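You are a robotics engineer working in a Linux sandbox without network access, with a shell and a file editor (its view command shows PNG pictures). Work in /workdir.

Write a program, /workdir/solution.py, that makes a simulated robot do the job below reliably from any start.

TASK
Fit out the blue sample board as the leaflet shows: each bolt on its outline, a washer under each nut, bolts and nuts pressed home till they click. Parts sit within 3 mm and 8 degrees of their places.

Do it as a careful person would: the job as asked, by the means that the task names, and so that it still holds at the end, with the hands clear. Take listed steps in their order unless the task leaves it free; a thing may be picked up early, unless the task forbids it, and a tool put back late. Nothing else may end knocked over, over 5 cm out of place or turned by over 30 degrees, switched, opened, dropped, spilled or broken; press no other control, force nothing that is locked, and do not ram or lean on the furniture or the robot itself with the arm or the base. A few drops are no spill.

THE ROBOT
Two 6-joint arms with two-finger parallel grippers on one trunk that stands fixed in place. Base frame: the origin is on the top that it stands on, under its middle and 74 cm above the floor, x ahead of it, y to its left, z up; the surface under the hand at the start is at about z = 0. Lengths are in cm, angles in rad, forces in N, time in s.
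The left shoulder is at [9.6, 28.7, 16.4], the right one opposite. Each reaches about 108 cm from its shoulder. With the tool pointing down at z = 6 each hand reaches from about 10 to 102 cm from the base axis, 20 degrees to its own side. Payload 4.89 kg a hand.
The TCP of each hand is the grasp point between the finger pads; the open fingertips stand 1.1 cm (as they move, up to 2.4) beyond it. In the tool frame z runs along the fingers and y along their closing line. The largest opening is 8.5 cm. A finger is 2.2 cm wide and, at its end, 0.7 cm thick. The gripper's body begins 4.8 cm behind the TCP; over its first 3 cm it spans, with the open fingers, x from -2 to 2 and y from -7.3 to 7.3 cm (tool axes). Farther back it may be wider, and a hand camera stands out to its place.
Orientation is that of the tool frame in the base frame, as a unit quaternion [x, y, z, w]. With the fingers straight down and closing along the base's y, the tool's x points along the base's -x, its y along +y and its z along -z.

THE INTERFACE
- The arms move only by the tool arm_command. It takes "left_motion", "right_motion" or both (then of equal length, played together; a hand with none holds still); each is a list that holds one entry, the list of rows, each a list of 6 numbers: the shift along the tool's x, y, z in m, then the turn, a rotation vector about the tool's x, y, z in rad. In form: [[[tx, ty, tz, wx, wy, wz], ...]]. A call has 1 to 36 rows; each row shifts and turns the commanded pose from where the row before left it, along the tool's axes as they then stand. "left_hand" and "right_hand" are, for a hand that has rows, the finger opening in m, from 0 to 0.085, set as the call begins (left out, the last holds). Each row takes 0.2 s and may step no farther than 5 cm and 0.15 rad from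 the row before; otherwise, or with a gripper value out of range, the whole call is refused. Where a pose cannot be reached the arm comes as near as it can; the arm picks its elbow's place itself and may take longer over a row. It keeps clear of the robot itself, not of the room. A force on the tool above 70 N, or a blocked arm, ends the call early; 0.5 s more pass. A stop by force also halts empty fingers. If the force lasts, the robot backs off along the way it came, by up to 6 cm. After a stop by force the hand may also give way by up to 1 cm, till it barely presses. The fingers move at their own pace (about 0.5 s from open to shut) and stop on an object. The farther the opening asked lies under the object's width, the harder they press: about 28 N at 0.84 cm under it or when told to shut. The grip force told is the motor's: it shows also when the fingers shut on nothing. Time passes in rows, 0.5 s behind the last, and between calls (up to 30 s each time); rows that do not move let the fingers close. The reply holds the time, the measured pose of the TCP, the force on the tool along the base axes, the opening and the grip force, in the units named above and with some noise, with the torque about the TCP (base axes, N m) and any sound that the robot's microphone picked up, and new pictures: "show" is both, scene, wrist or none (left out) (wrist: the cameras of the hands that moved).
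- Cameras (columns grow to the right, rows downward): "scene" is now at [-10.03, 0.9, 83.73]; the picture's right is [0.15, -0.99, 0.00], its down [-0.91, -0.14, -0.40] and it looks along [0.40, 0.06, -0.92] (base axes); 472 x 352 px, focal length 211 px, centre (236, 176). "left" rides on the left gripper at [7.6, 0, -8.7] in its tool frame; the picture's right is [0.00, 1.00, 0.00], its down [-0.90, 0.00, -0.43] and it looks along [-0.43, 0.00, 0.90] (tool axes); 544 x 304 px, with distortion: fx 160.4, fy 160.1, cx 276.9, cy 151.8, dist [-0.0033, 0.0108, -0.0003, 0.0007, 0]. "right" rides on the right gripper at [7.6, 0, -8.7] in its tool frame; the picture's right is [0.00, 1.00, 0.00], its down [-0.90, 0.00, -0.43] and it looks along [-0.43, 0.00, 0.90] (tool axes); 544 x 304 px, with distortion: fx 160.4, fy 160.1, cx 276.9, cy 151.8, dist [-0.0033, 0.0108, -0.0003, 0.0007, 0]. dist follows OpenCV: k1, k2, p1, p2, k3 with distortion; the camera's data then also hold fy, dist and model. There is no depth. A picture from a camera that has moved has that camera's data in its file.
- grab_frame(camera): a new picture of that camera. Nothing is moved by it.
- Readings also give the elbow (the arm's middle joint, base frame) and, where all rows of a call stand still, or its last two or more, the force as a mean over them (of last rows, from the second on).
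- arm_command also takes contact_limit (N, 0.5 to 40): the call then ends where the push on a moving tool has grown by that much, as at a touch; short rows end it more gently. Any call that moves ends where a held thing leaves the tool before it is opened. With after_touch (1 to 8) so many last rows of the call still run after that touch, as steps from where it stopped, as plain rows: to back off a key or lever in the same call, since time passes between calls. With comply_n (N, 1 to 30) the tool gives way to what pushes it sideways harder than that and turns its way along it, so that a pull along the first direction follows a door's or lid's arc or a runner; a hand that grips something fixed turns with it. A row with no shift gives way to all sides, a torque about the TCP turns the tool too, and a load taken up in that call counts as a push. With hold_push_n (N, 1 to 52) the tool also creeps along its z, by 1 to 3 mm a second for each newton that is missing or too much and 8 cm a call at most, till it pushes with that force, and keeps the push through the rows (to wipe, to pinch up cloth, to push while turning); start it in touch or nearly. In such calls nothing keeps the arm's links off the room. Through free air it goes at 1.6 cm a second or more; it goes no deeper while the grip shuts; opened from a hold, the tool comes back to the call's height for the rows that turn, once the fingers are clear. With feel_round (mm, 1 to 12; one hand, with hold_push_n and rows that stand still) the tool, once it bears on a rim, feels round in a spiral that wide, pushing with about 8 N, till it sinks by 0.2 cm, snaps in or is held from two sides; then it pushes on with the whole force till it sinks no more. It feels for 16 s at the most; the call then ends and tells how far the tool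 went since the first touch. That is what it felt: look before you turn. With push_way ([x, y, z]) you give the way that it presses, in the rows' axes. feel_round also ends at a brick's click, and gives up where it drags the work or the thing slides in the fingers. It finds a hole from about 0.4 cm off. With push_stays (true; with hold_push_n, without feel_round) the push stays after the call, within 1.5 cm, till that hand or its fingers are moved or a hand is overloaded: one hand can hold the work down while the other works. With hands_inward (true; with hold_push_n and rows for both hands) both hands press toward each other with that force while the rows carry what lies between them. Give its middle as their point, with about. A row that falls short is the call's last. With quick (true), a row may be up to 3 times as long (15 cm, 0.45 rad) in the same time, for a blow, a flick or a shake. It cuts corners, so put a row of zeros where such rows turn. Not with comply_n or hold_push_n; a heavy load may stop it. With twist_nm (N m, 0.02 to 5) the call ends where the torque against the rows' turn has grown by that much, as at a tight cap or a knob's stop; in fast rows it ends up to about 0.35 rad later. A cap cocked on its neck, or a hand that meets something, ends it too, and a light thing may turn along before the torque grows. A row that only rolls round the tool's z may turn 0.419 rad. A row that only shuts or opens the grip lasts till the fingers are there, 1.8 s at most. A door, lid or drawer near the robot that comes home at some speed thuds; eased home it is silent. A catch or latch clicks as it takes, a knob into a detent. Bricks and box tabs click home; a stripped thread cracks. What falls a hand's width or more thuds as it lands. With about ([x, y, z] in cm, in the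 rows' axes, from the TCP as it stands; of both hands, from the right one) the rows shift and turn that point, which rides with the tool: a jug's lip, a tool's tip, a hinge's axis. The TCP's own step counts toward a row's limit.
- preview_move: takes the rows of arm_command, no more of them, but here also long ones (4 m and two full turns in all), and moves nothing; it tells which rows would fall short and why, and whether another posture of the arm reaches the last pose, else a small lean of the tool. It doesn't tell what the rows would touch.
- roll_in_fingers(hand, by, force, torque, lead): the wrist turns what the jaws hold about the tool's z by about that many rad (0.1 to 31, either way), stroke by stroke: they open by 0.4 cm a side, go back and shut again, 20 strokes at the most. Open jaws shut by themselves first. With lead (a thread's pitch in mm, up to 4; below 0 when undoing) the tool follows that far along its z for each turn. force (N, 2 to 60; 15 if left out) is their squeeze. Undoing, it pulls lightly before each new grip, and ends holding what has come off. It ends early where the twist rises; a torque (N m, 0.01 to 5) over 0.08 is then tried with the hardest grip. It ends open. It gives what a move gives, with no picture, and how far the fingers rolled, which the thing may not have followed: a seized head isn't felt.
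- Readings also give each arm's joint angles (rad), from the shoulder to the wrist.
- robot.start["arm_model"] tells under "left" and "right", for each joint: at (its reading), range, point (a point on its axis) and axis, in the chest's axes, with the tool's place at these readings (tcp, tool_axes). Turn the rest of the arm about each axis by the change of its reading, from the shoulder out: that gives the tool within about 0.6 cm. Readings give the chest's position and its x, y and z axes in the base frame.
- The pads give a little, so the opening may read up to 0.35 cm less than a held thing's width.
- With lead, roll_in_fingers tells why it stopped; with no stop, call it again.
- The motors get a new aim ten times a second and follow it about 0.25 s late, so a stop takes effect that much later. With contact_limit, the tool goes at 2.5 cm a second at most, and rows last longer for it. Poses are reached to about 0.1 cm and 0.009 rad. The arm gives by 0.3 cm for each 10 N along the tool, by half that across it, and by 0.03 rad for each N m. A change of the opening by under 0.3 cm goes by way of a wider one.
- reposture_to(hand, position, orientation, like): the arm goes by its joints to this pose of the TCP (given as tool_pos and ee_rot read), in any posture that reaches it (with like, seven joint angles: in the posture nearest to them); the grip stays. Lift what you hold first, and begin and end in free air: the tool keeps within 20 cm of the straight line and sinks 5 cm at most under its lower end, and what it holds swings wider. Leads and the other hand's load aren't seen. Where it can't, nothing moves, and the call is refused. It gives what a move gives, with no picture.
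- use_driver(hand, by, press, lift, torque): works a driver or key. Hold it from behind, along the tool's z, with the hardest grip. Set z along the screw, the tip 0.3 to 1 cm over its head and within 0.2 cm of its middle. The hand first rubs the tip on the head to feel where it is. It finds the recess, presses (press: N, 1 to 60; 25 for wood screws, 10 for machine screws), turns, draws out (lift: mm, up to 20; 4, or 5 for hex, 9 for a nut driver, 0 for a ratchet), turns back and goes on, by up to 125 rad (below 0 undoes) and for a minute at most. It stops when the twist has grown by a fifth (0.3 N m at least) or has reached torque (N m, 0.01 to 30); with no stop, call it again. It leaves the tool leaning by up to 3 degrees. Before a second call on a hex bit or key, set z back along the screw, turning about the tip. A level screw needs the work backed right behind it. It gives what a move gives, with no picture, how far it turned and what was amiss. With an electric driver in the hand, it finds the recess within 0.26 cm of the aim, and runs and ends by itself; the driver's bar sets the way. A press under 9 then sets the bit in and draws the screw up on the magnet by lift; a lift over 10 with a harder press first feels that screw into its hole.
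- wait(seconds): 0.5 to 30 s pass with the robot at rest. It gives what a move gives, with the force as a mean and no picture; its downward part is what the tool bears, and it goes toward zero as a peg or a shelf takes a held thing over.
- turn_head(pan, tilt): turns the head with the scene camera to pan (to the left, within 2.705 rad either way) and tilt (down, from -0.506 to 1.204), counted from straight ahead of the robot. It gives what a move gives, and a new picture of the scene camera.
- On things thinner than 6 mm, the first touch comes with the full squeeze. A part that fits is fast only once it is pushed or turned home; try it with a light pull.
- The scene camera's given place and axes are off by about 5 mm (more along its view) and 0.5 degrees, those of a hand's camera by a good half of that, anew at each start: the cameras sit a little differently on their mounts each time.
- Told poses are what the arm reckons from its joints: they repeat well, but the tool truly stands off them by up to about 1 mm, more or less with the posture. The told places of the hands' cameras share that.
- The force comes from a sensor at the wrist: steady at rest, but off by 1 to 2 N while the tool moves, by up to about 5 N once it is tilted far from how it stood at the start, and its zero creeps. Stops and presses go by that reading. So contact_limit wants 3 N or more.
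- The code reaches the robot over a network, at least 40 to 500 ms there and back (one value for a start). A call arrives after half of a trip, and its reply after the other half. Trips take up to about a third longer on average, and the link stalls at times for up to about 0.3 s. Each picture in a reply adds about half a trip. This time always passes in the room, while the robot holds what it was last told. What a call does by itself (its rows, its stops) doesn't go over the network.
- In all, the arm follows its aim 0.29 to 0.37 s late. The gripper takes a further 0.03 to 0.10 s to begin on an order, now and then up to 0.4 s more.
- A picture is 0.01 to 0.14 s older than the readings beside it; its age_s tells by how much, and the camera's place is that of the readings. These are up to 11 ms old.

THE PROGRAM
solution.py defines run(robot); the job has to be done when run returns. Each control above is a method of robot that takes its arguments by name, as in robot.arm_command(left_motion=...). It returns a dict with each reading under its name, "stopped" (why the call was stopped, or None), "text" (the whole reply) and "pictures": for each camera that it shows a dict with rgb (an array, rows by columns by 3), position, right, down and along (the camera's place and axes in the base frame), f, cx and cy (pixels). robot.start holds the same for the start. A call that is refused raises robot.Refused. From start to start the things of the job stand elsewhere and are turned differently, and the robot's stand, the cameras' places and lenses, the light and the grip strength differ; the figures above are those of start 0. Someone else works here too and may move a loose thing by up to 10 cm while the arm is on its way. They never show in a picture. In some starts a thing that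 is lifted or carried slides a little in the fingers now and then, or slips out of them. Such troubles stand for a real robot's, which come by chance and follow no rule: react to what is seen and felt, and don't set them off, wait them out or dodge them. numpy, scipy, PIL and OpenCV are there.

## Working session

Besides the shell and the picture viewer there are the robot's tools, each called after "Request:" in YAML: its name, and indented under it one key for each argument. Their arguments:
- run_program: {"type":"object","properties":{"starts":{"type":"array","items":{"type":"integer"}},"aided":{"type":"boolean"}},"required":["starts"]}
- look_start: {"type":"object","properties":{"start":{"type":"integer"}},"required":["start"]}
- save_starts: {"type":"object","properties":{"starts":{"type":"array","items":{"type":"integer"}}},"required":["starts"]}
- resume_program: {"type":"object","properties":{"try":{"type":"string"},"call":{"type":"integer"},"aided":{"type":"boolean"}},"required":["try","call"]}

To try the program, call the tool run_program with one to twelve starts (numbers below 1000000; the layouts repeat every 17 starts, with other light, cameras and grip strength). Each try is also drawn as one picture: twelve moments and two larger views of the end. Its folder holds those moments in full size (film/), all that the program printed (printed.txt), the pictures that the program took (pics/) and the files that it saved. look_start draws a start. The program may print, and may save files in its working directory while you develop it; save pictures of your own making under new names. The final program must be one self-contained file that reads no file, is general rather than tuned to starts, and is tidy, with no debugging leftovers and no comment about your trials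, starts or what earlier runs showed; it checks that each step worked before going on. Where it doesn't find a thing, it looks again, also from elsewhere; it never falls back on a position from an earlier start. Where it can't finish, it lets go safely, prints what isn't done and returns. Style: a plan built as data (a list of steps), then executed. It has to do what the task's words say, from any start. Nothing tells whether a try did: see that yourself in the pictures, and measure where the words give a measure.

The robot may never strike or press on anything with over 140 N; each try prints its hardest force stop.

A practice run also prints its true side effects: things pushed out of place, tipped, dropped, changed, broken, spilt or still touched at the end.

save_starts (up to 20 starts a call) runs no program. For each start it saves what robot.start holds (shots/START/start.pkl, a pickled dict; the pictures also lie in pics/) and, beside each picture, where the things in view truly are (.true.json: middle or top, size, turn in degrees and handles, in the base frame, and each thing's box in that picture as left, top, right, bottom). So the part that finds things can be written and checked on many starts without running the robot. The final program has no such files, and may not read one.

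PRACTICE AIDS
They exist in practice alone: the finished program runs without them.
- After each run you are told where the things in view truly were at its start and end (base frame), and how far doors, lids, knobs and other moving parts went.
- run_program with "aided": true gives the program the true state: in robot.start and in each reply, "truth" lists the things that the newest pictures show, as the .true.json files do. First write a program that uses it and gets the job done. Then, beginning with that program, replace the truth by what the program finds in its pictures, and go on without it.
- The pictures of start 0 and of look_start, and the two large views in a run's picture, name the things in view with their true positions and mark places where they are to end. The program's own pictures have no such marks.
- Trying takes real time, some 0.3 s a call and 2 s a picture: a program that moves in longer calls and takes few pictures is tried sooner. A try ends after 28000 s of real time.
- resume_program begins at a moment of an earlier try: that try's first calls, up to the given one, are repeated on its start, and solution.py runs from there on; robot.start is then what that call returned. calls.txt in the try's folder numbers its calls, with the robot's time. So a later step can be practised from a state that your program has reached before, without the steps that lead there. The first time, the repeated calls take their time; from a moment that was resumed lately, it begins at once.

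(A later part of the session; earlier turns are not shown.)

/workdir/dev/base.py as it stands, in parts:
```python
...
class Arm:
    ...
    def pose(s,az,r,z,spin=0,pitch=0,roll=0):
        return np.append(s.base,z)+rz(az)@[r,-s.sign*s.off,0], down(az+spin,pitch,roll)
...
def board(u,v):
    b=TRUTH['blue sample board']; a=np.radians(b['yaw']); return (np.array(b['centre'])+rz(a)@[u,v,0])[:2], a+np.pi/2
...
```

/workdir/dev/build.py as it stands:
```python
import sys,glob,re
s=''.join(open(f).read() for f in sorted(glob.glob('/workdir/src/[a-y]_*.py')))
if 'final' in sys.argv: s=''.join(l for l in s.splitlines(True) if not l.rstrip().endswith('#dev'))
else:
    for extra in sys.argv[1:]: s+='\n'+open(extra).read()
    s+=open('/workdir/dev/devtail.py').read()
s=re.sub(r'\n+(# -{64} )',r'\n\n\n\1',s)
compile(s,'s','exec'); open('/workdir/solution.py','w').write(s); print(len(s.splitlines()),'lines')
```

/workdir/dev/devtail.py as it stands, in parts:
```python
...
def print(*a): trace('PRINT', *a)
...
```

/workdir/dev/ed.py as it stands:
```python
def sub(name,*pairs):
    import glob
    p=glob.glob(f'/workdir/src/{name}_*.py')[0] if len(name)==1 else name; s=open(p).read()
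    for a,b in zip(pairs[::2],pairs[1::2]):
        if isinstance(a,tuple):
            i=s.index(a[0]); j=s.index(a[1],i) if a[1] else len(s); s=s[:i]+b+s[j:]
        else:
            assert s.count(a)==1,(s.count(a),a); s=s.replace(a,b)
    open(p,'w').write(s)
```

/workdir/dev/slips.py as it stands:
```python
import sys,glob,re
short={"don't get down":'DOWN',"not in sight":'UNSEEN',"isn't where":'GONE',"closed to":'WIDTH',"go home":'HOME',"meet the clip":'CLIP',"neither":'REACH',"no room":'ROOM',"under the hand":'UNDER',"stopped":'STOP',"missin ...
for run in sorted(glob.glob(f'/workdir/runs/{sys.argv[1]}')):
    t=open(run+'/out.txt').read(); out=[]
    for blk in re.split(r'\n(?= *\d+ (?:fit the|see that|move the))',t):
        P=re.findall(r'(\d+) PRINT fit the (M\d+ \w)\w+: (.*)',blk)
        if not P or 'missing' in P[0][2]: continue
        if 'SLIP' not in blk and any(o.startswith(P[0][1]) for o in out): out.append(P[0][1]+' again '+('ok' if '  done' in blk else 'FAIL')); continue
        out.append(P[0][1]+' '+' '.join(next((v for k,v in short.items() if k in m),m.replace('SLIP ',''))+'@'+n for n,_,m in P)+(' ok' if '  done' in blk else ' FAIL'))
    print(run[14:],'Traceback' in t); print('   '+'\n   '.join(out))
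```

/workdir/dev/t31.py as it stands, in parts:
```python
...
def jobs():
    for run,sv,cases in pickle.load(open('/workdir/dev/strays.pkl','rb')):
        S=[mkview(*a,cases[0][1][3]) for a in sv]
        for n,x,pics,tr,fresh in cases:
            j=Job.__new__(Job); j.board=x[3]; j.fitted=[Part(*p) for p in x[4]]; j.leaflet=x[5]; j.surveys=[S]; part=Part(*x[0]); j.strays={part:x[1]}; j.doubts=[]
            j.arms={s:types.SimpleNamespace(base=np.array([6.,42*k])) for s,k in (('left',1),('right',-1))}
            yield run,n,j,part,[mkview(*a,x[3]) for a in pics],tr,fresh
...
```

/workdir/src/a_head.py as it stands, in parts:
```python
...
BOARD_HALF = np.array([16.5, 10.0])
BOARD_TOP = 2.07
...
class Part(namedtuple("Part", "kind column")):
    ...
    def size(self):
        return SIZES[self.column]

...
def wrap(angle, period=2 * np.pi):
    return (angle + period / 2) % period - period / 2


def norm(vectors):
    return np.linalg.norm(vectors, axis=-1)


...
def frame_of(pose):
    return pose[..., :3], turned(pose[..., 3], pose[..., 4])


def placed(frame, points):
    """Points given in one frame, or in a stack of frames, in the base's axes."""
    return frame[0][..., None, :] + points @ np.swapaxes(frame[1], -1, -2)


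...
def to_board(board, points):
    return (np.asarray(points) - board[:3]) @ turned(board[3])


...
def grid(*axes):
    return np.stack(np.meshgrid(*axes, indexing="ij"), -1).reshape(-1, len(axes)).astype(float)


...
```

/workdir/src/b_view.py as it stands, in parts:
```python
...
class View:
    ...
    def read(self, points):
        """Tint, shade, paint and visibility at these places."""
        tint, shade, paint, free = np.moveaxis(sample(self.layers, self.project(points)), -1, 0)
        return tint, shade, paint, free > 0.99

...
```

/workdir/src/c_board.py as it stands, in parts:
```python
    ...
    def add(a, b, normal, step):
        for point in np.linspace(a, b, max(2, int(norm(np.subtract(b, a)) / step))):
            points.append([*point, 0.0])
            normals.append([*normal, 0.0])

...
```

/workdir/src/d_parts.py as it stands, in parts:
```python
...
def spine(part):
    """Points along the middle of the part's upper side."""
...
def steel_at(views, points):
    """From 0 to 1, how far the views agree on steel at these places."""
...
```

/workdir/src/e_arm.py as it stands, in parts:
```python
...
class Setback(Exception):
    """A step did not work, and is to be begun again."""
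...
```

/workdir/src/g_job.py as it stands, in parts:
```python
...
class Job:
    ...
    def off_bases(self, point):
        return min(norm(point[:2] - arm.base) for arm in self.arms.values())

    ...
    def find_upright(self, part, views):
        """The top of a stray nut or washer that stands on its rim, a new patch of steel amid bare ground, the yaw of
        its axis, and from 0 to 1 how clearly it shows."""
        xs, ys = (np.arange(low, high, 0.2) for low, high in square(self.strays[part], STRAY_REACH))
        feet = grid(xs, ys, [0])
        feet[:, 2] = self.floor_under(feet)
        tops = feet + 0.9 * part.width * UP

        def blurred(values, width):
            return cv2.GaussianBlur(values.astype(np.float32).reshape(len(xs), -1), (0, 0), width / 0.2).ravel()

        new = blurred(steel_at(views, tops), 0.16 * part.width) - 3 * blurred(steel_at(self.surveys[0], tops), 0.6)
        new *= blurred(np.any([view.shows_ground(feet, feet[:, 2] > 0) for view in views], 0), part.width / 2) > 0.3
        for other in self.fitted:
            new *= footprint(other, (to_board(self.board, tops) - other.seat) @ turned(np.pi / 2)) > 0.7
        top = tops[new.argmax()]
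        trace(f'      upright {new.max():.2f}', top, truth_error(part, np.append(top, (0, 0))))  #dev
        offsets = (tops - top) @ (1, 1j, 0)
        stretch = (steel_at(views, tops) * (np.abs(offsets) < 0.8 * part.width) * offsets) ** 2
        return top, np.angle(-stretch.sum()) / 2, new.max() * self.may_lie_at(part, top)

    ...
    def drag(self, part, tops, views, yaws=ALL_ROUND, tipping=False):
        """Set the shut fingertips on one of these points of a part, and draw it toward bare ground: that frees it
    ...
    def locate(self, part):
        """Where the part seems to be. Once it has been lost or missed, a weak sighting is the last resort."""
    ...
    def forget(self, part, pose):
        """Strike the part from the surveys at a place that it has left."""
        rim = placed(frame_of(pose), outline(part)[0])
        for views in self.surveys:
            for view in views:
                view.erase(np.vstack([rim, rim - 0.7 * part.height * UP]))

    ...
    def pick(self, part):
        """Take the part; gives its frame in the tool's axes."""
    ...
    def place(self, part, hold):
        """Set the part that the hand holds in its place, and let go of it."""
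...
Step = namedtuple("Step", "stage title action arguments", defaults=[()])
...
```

```bash
cd /workdir && cat > /tmp/e.py <<'E'
exec(open('/workdir/dev/ed.py').read())
sub('g',
'''        new = blurred(steel_at(views, tops), 0.16 * part.width) - 3 * blurred(steel_at(self.surveys[0], tops), 0.6)
''','''        def new_steel(floor):
            level = grid(xs, ys, [floor + 0.9 * part.width])
            earlier = steel_at(self.surveys[0], level)
            return blurred(steel_at(views, level), 0.16 * part.width) - 3 * blurred(earlier, 0.6)

        new = np.where(feet[:, 2] > 0, new_steel(BOARD_TOP), new_steel(0))
''')
E
python3 /tmp/e.py; cat > dev/t32.py <<'E'
__name__='x'; exec(open('/workdir/dev/t31.py').read())
for run,n,j,part,V,tr,fresh in jobs():
    c=np.array(tr['centre']); b=to_board(j.board,c)
    if min(tr['tilt'],180-tr['tilt'])<40 or (np.abs(b[:2])-BOARD_HALF).max()>3: continue
    top,axis,sh=j.find_upright(part,V)
    print(f"{run[:3]}_{run[9:]:3} {n:4} {part.size.name} b {b[0]:5.1f} {b[1]:5.1f} up {sh:.2f}/{norm((top-c)[:2]):4.1f} ax {np.degrees(wrap(axis-np.radians(tr['yaw'])-np.pi/2,np.pi)):.0f}",end=' | ')
E
python3 dev/t32.py
```

```text
024_15   843 M20 b   9.2  -6.8 up 0.83/ 0.3 ax 70 | 024_15   864 M20 b   8.7  -5.5 up 0.82/ 0.4 ax 84 | 024_15   886 M20 b   8.2  -3.0 up 0.87/ 0.1 ax 22 | 024_15   962 M20 b   7.4  -3.3 up 0.76/ 0.6 ax -20 | 025_121  850 M20 b   6.0  -5.8 up 0.50/15.0 ax 32 | 025_123  571 M24 b   8.5  -2.9 up 0.57/ 0.6 ax 28 | 025_123 1048 M16 b   0.6  -2.9 up 0.64/ 7.8 ax -20 | 026_121  876 M24 b   8.4  -5.4 up 0.66/ 0.9 ax 29 | 026_121 1084 M16 b  -3.6   0.8 up 0.89/ 0.4 ax 89 | 026_121 1106 M16 b  -3.7   1.7 up 0.85/ 0.1 ax -7 | 026_121 1129 M16 b  -3.6   0.9 up 0.87/ 0.1 ax -33 | 026_121 1191 M16 b  -3.5   0.7 up 0.89/ 0.1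 ax -52 | 026_121 1214 M16 b  -3.0   2.5 up 0.89/ 0.1 ax -20 | 026_123  584 M20 b   6.6  -2.5 up 0.57/ 0.3 ax -66 | 026_126  612 M20 b  12.0  -3.1 up 0.51/ 1.3 ax -46 | 026_126  685 M20 b  11.9  -3.2 up 0.48/14.7 ax 34 | 026_127 1082 M24 b  18.9   0.4 up 0.80/ 0.3 ax -5 | 026_129  537 M24 b  13.6  -9.2 up 0.65/ 0.1 ax 62 | 026_129  599 M24 b  14.1  -9.6 up 0.79/ 0.2 ax 32 | 026_129  623 M24 b  14.5  -9.5 up 0.86/ 0.2 ax 10 | 026_129  679 M24 b  14.7  -9.5 up 0.86/ 0.2 ax 6 | 026_129  702 M24 b  14.8  -9.5 up 0.86/ 0.2 ax 5 | 035_161  529 M24 b  15.0  -8.6 up 0.77/ 0.2 ax 89 | 035_161  669 M20 b   8.7  -2.5 up 0.87/ 0.2 ax 15 | 035_162 1045 M24 b   7.9 -12.5 up 0.89/ 0.1 ax 11 | 035_163 1072 M12 b  -5.9  -9.9 up 0.37/ 0.6 ax -0 | 035_165  806 M16 b   2.8  -3.1 up 0.75/ 0.1 ax 65 | 
```

```bash
cd /workdir && cat > /tmp/e.py <<'E'
exec(open('/workdir/dev/ed.py').read())
sub('g',
('''        def new_steel(floor):''','''        new *= blurred(np.any'''),
'''        new = blurred(steel_at(views, tops), 0.16 * part.width) - 3 * blurred(steel_at(self.surveys[0], tops), 0.6)
''')
E
python3 /tmp/e.py; cat > dev/x11.py <<'E'
# dev only: shove parts up to the arms' bases, then fit just those
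ATTEMPTS, PASSES = 4, 1
_CAP = [1400]
_done = set()
def _fit(self, part):
    if part.kind == 'washer': return
    if part not in _done:
        _done.add(part)
        s = self.locate(part)
        if self.off_bases(s.pose) > 23: return
        goal = 9.5 + (part.column * 0.9 + self.board[0] * 7) % 3.5
        for _ in range(4):
            if self.off_bases(s.pose) < goal + 1: break
            base = min((a.base for a in self.arms.values()), key=lambda b: norm(b - s.pose[:2])); d = base - s.pose[:2]
            if not self.drag(part, placed(frame_of(s.pose), spine(part)[::3]), s.views, [np.arctan2(d[1], d[0])]): break
            self.forget(part, s.pose); s = self.locate(part)
        self.dragged.pop(part, None)
        raise Setback(f"SLIP base{self.off_bases(s.pose):.0f}")
    self.place(part, self.pick(part))
PLAN = [Step(s.stage, s.title, _fit, s.arguments) if s.action is Job.fit else s for s in PLAN if s.action is not Job.count_clicks]
E
python3 dev/build.py dev/x11.py
```

```text
1812 lines
```

Request:
run_program:
  starts: [160,162,163,166,169,172]
  aided: true

```text
start 160: the program ran to its end; ended at 2569 s after 1401 calls; force stops 0; side effects: none; picture: runs/037_start160/film.png
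truly, at the start (base frame, cm): blue sample board middle [36.9, 8.1, 2.7], turned -95.0 degrees; size ten washer middle [43.4, -29.3, 2.7], turned -80.0 degrees; size twelve washer middle [41.8, -19.8, 2.7], turned -80.0 degrees; size sixteen washer middle [44.2, -34.0, 2.8], turned -80.0 degrees; size twenty washer middle [41.0, -15.1, 2.8], turned -80.0 degrees; size twenty-four washer middle [42.6, -24.6, 2.8], turned -80.0 degrees; size ten bolt middle [35.5, 45.1, 2.3], turned -90.0 degrees; size twelve bolt middle [43.5, 31.9, 0.8], turned -160.0 degrees; size sixteen nut middle [47.0, -40.4, 0.7], turned -179.0 degrees; size sixteen bolt middle [40.5, 54.2, 1.0], turned -113.0 degrees; size twenty nut middle [34.0, -40.3, 0.8], turned 9.0 degrees; size twenty bolt middle [26.7, 49.8, 1.3], turned -134.0 degrees; size twenty-four nut middle [10.0, -23.1, 1.0], turned 76.0 degrees; size twenty-four bolt middle [21.4, 37.0, 1.7], turned 63.0 degrees; leaflet middle [60.5, 7.9, 13.3], turned -90.0 degrees; washer board middle [42.6, -24.6, 1.6], turned -80.0 degrees
truly, at the end (base frame, cm): blue sample board middle [37.0, 8.1, 2.7], turned -95.0 degrees; size ten washer middle [41.6, -32.2, 2.7], turned -71.0 degrees; size twelve washer middle [38.4, -23.0, 2.7], turned -70.0 degrees; size sixteen washer middle [43.1, -36.6, 2.8], turned -71.0 degrees; size twenty washer middle [30.9, -3.5, 4.6], turned -106.0 degrees; size twenty-four washer middle [39.8, -27.5, 2.8], turned -71.0 degrees; size ten nut middle [19.6, -40.8, 0.4], turned 177.0 degrees; size ten bolt middle [35.5, 45.1, 2.3], turned -90.0 degrees; size twelve nut middle [23.5, -13.1, 0.5], turned 10.0 degrees; size twelve bolt middle [43.5, 31.9, 0.8], turned -160.0 degrees; size sixteen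 nut middle [47.0, -40.4, 0.7], turned -179.0 degrees; size sixteen bolt middle [40.5, 54.2, 1.0], turned -113.0 degrees; size twenty nut middle [34.0, -40.3, 0.8], turned 9.0 degrees; size twenty bolt middle [39.6, 1.9, 4.1], turned -94.0 degrees; size twenty-four nut middle [8.9, -28.6, 1.0], turned 76.0 degrees; size twenty-four bolt middle [39.7, -4.3, 4.4], turned 84.0 degrees

start 162: the program ran to its end; ended at 1082 s after 740 calls; force stops 0; side effects: none; picture: runs/037_start162/film.png
truly, at the start (base frame, cm): blue sample board middle [33.5, 3.0, 2.7], turned -90.0 degrees; size ten washer middle [45.3, -37.0, 2.7], turned -94.0 degrees; size twelve washer middle [46.1, -27.5, 2.7], turned -94.0 degrees; size sixteen washer middle [45.0, -41.8, 2.8], turned -94.0 degrees; size twenty washer middle [46.5, -22.7, 2.8], turned -94.0 degrees; size twenty-four washer middle [45.7, -32.3, 2.8], turned -94.0 degrees; size ten bolt middle [34.7, 39.6, 2.3], turned -85.0 degrees; size twelve nut middle [48.3, -47.8, 0.5], turned 3.0 degrees; size twelve bolt middle [47.8, 44.6, 0.8], turned -32.0 degrees; size sixteen bolt middle [24.2, 41.6, 1.0], turned 158.0 degrees; size twenty nut middle [32.4, -18.2, 0.8], turned -63.0 degrees; size twenty bolt middle [46.7, 23.4, 1.3], turned -96.0 degrees; size twenty-four nut middle [17.0, -1.8, 1.0], turned 113.0 degrees; size twenty-four bolt middle [47.1, 32.2, 1.7], turned -121.0 degrees; leaflet middle [61.4, 3.0, 13.3], turned -90.0 degrees; bolt rest middle [35.2, 34.3, 2.2], turned -85.0 degrees
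truly, at the end (base frame, cm): blue sample board middle [33.5, 3.0, 2.7], turned -90.0 degrees; size twelve washer middle [46.1, -27.5, 2.7], turned -94.0 degrees; size twenty washer middle [46.5, -22.7, 2.8], turned -94.0 degrees; size twenty-four washer middle [45.7, -32.3, 2.8], turned -94.0 degrees; size ten nut middle [33.5, -23.1, 0.4], turned -164.0 degrees; size twelve bolt middle [47.8, 44.6, 0.8], turned -32.0 degrees; size sixteen nut middle [17.5, -8.8, 0.7], turned 165.0 degrees; size sixteen bolt middle [18.0, 41.7, 1.0], turned -96.0 degrees; size twenty nut middle [32.4, -18.2, 0.8], turned -63.0 degrees; size twenty bolt middle [46.7, 23.4, 1.3], turned -96.0 degrees; size twenty-four nut middle [17.0, -1.8, 1.0], turned 113.0 degrees; size twenty-four bolt middle [47.1, 32.2, 1.7], turned -121.0 degrees; leaflet middle [61.4, 3.0, 13.3], turned -90.0 degrees; bolt rest middle [35.2, 34.3, 2.2], turned -85.0 degrees; washer board middle [45.7, -32.3, 1.6], turned -94.0 degrees

start 163: the program ran to its end; ended at 2411 s after 1401 calls; force stops 0; side effects: none; picture: runs/037_start163/film.png
truly, at the start (base frame, cm): blue sample board middle [24.9, 3.1, 2.7], turned -3.0 degrees; size twelve washer middle [38.6, -17.8, 2.7], turned -97.0 degrees; size twenty washer middle [39.2, -13.1, 2.8], turned -97.0 degrees; size twenty-four washer middle [38.1, -22.6, 2.8], turned -97.0 degrees; size ten bolt middle [35.6, 41.2, 2.3], turned -86.0 degrees; size twelve bolt middle [45.6, 31.2, 0.8], turned 137.0 degrees; size sixteen bolt middle [23.9, 28.8, 1.0], turned 87.0 degrees; size twenty nut middle [29.7, -22.9, 0.8], turned 133.0 degrees; size twenty bolt middle [24.3, 45.4, 1.3], turned 123.0 degrees; size twenty-four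 nut middle [45.9, -42.4, 1.0], turned 140.0 degrees; size twenty-four bolt middle [36.0, 36.0, 3.4], turned -86.0 degrees; leaflet middle [58.4, -8.1, 13.3], turned -92.0 degrees; washer board middle [38.1, -22.6, 1.6], turned -97.0 degrees; bolt rest middle [36.0, 35.9, 2.2], turned -86.0 degrees; pivot washer middle [43.5, 57.4, 2.8], turned -90.0 degrees
truly, at the end (base frame, cm): blue sample board middle [24.9, 3.1, 2.7], turned -3.0 degrees; size ten washer middle [37.5, -27.4, 2.7], turned -97.0 degrees; size twelve washer middle [38.6, -17.8, 2.7], turned -97.0 degrees; size sixteen washer middle [36.9, -32.1, 2.8], turned -97.0 degrees; size twenty washer middle [39.2, -13.1, 2.8], turned -97.0 degrees; size twenty-four washer middle [38.1, -22.6, 2.8], turned -97.0 degrees; size ten nut middle [29.1, -14.4, 0.4], turned 74.0 degrees; size ten bolt middle [35.6, 41.2, 2.3], turned -86.0 degrees; size twelve nut middle [19.2, -12.6, 0.5], turned -105.0 degrees; size twelve bolt middle [42.5, 32.2, 0.8], turned 137.0 degrees; size sixteen bolt middle [14.5, 34.1, 1.0], turned -145.0 degrees; size twenty nut middle [29.7, -22.9, 0.8], turned 133.0 degrees; size twenty bolt middle [18.1, 44.4, 1.3], turned 123.0 degrees; size twenty-four nut middle [45.9, -42.4, 1.0], turned 140.0 degrees; size twenty-four bolt middle [36.0, 36.0, 3.4], turned -86.0 degrees; washer board middle [38.1, -22.6, 1.6], turned -97.0 degrees

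start 166: the program ran to its end; ended at 2596 s after 1401 calls; force stops 0; side effects: none; picture: runs/037_start166/film.png
truly, at the start (base frame, cm): blue sample board middle [32.4, 3.2, 2.7], turned -89.0 degrees; size ten washer middle [38.8, -34.0, 2.7], turned -87.0 degrees; size twelve washer middle [38.4, -24.4, 2.7], turned -87.0 degrees; size sixteen washer middle [39.0, -38.8, 2.8], turned -87.0 degrees; size twenty washer middle [38.1, -19.6, 2.8], turned -87.0 degrees; size twenty-four washer middle [38.6, -29.2, 2.8], turned -87.0 degrees; size ten nut middle [49.5, -47.9, 0.4], turned -173.0 degrees; size ten bolt middle [35.7, 40.0, 2.3], turned -91.0 degrees; size twelve nut middle [45.6, -3.9, 0.5], turned 28.0 degrees; size twelve bolt middle [43.4, 44.4, 0.8], turned -168.0 degrees; size twenty nut middle [11.5, -21.1, 0.8], turned -138.0 degrees; size twenty bolt middle [25.3, 25.7, 1.3], turned -152.0 degrees; size twenty-four nut middle [28.8, -26.9, 1.0], turned -41.0 degrees; size twenty-four bolt middle [23.6, 37.2, 1.7], turned 80.0 degrees; leaflet middle [61.4, 3.0, 13.3], turned -90.0 degrees; washer board middle [38.6, -29.2, 1.6], turned -87.0 degrees
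truly, at the end (base frame, cm): blue sample board middle [32.4, 3.2, 2.7], turned -89.0 degrees; size sixteen washer middle [27.5, -2.8, 4.2], turned -14.0 degrees; size ten bolt middle [35.7, 40.0, 2.3], turned -91.0 degrees; size sixteen nut middle [12.2, -32.1, 0.7], turned -96.0 degrees; size sixteen bolt middle [35.0, 3.5, 3.7], turned -89.0 degrees; size twenty nut middle [9.2, -29.3, 0.8], turned -138.0 degrees; size twenty bolt middle [25.3, 25.7, 1.3], turned -152.0 degrees; washer board middle [38.6, -29.2, 1.6], turned -87.0 degrees

start 169: the program ran to its end; ended at 2001 s after 1401 calls; force stops 0; side effects: none; picture: runs/037_start169/film.png
truly, at the start (base frame, cm): blue sample board middle [30.1, 2.1, 2.7], turned -89.0 degrees; size twenty washer middle [34.5, -23.6, 2.8], turned -95.0 degrees; size twenty-four washer middle [33.6, -33.2, 2.8], turned -95.0 degrees; size ten bolt middle [30.5, 40.1, 2.3], turned -90.0 degrees; size twelve nut middle [45.7, -26.2, 0.5], turned 59.0 degrees; size twelve bolt middle [20.5, 36.9, 0.8], turned -131.0 degrees; size sixteen bolt middle [36.2, 47.9, 1.7], turned 115.0 degrees; size twenty nut middle [47.9, -33.0, 0.8], turned -175.0 degrees; size twenty bolt middle [40.2, 27.3, 1.3], turned -76.0 degrees; size twenty-four nut middle [9.6, -8.0, 1.0], turned 52.0 degrees; size twenty-four bolt middle [19.8, 30.1, 1.7], turned -85.0 degrees; leaflet middle [53.6, -0.5, 13.3], turned -86.0 degrees; bolt rest middle [30.5, 34.8, 2.2], turned -90.0 degrees; washer board middle [33.6, -33.2, 1.6], turned -95.0 degrees
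truly, at the end (base frame, cm): blue sample board middle [30.1, 2.1, 2.7], turned -89.0 degrees; size ten washer middle [33.1, -38.0, 2.7], turned -95.0 degrees; size twelve washer middle [34.0, -28.4, 2.7], turned -95.0 degrees; size twenty washer middle [34.5, -23.6, 2.8], turned -95.0 degrees; size twenty-four washer middle [33.6, -33.2, 2.8], turned -95.0 degrees; size ten bolt middle [23.8, 41.2, 2.3], turned -92.0 degrees; size twelve nut middle [45.7, -26.2, 0.5], turned 59.0 degrees; size sixteen nut middle [10.3, -29.9, 0.7], turned 65.0 degrees; size sixteen bolt middle [36.4, 47.7, 1.0], turned 114.0 degrees; size twenty nut middle [47.9, -33.0, 0.8], turned -175.0 degrees; size twenty bolt middle [40.2, 27.3, 1.3], turned -76.0 degrees; size twenty-four nut middle [9.6, -8.0, 1.0], turned 52.0 degrees; size twenty-four bolt middle [34.3, -9.9, 4.4], turned -88.0 degrees; bolt rest middle [23.8, 36.0, 2.2], turned -91.0 degrees

start 172: the program ran to its end; ended at 1583 s after 808 calls; force stops 0; side effects: none; picture: runs/037_start172/film.png
truly, at the start (base frame, cm): blue sample board middle [20.8, 3.8, 2.7], turned 94.0 degrees; size twenty washer middle [34.0, -19.9, 2.8], turned -83.0 degrees; size twenty-four washer middle [35.2, -29.5, 2.8], turned -83.0 degrees; size ten nut middle [42.9, -25.5, 0.4], turned 58.0 degrees; size ten bolt middle [30.9, 40.4, 2.3], turned -92.0 degrees; size twelve bolt middle [41.8, 36.2, 0.8], turned -63.0 degrees; size sixteen nut middle [2.2, -15.2, 0.7], turned 174.0 degrees; size twenty nut middle [0.8, -29.6, 0.8], turned 175.0 degrees; size twenty bolt middle [38.3, 7.1, 1.3], turned 48.0 degrees; size twenty-four nut middle [22.5, -24.6, 1.0], turned 42.0 degrees; size twenty-four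 bolt middle [21.1, 29.3, 1.7], turned 26.0 degrees; leaflet middle [56.4, 3.0, 13.3], turned -90.0 degrees; washer board middle [35.2, -29.5, 1.6], turned -83.0 degrees; bolt rest middle [30.6, 35.2, 2.2], turned -92.0 degrees
truly, at the end (base frame, cm): blue sample board middle [20.8, 3.8, 2.7], turned 94.0 degrees; size twelve washer middle [28.5, -27.4, 2.7], turned -105.0 degrees; size sixteen washer middle [25.6, 10.1, 4.2], turned -161.0 degrees; size twenty washer middle [29.8, -22.8, 2.8], turned -104.0 degrees; size twenty-four washer middle [27.3, -32.1, 2.8], turned -105.0 degrees; size ten nut middle [42.9, -25.5, 0.4], turned 58.0 degrees; size ten bolt middle [30.9, 40.4, 2.3], turned -92.0 degrees; size twelve nut middle [26.2, -2.4, 2.9], turned -27.0 degrees; size twelve bolt middle [41.8, 36.2, 0.8], turned -63.0 degrees; size sixteen nut middle [2.2, -15.2, 0.7], turned 174.0 degrees; size sixteen bolt middle [28.8, 50.6, 1.0], turned 143.0 degrees; size twenty nut middle [2.5, -29.1, 0.8], turned -165.0 degrees; size twenty bolt middle [38.3, 7.1, 1.3], turned 48.0 degrees; size twenty-four nut middle [22.5, -24.6, 1.0], turned 42.0 degrees; size twenty-four bolt middle [16.2, 15.6, 4.4], turned 93.0 degrees; leaflet middle [56.4, 3.0, 13.3], turned -90.0 degrees
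```

```bash
cd /workdir; python3 dev/slips.py '037_*' | cut -c1-250
```

```text
037_start160 False
   M24 b base13@216 STOP@314 ok
   M20 b base15@562 ok
   M24 n base39@924 the M24 nut has left its place@1009 the M24 nut has left its place@1092 ok
   M10 n base14@1323 STOP@1386 FAIL
037_start162 False
   M16 b base12@181 REACH@381 REACH@494 REACH@731 FAIL
037_start163 False
   M20 b base12@201 REACH@323 REACH@472 REACH@615 FAIL
   M16 b base14@731 STOP@833 REACH@1087 REACH@1348 FAIL
037_start166 False
   M24 b base12@266 GONE@364 GONE@464 GONE@562 FAIL
   M16 b STOP@691 ok
   M20 n base33@981 WIDTH@1052 the M20 nut has left its place@1147 the M20 nut has left its place@1227 ok
   M16 n base12@1309 FAIL
037_start169 False
   M24 b base13@248 REACH@378 ok
   M12 b base11@875 REACH@940 WIDTH@995 GONE@1026 FAIL
   M16 n the left arm fell short@1254 FAIL
037_start172 False
   M24 b base16@198 ok
   M20 n base27@384 the M20 nut has left its place@458 the M20 nut has left its place@529 the M20 nut has left its place@607 ok
   M12 n base21@746 ok
```

```bash
cd /workdir && ls && wc -l src/* && ls runs 2>/dev/null | tail -5; cat dev/show.sh; cat dev/build.py; cat dev/ed.py
```

```text
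dev
pics
runs
shots
solution.py
src
start0
v
  181 src/a_head.py
  116 src/b_view.py
  137 src/c_board.py
  198 src/d_parts.py
  215 src/e_arm.py
  177 src/f_grasp.py
  721 src/g_job.py
 1745 total
037_start162
037_start163
037_start166
037_start169
037_start172
#!/bin/bash
# run from to
awk -v a=$2 -v b=$3 '$1+0>=a && $1+0<=b' /workdir/runs/$1/out.txt | grep -v "stops so far\|> preview\|board \[" | sed 's/  */ /g; s/\[ /[/g; s/TRUE //' | cut -c1-${4:-150}
import sys,glob,re
s=''.join(open(f).read() for f in sorted(glob.glob('/workdir/src/[a-y]_*.py')))
if 'final' in sys.argv: s=''.join(l for l in s.splitlines(True) if not l.rstrip().endswith('#dev'))
else:
    for extra in sys.argv[1:]: s+='\n'+open(extra).read()
    s+=open('/workdir/dev/devtail.py').read()
s=re.sub(r'\n+(# -{64} )',r'\n\n\n\1',s)
compile(s,'s','exec'); open('/workdir/solution.py','w').write(s); print(len(s.splitlines()),'lines')
def sub(name,*pairs):
    import glob
    p=glob.glob(f'/workdir/src/{name}_*.py')[0] if len(name)==1 else name; s=open(p).read()
    for a,b in zip(pairs[::2],pairs[1::2]):
        if isinstance(a,tuple):
            i=s.index(a[0]); j=s.index(a[1],i) if a[1] else len(s); s=s[:i]+b+s[j:]
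        else:
            assert s.count(a)==1,(s.count(a),a); s=s.replace(a,b)
    open(p,'w').write(s)
```

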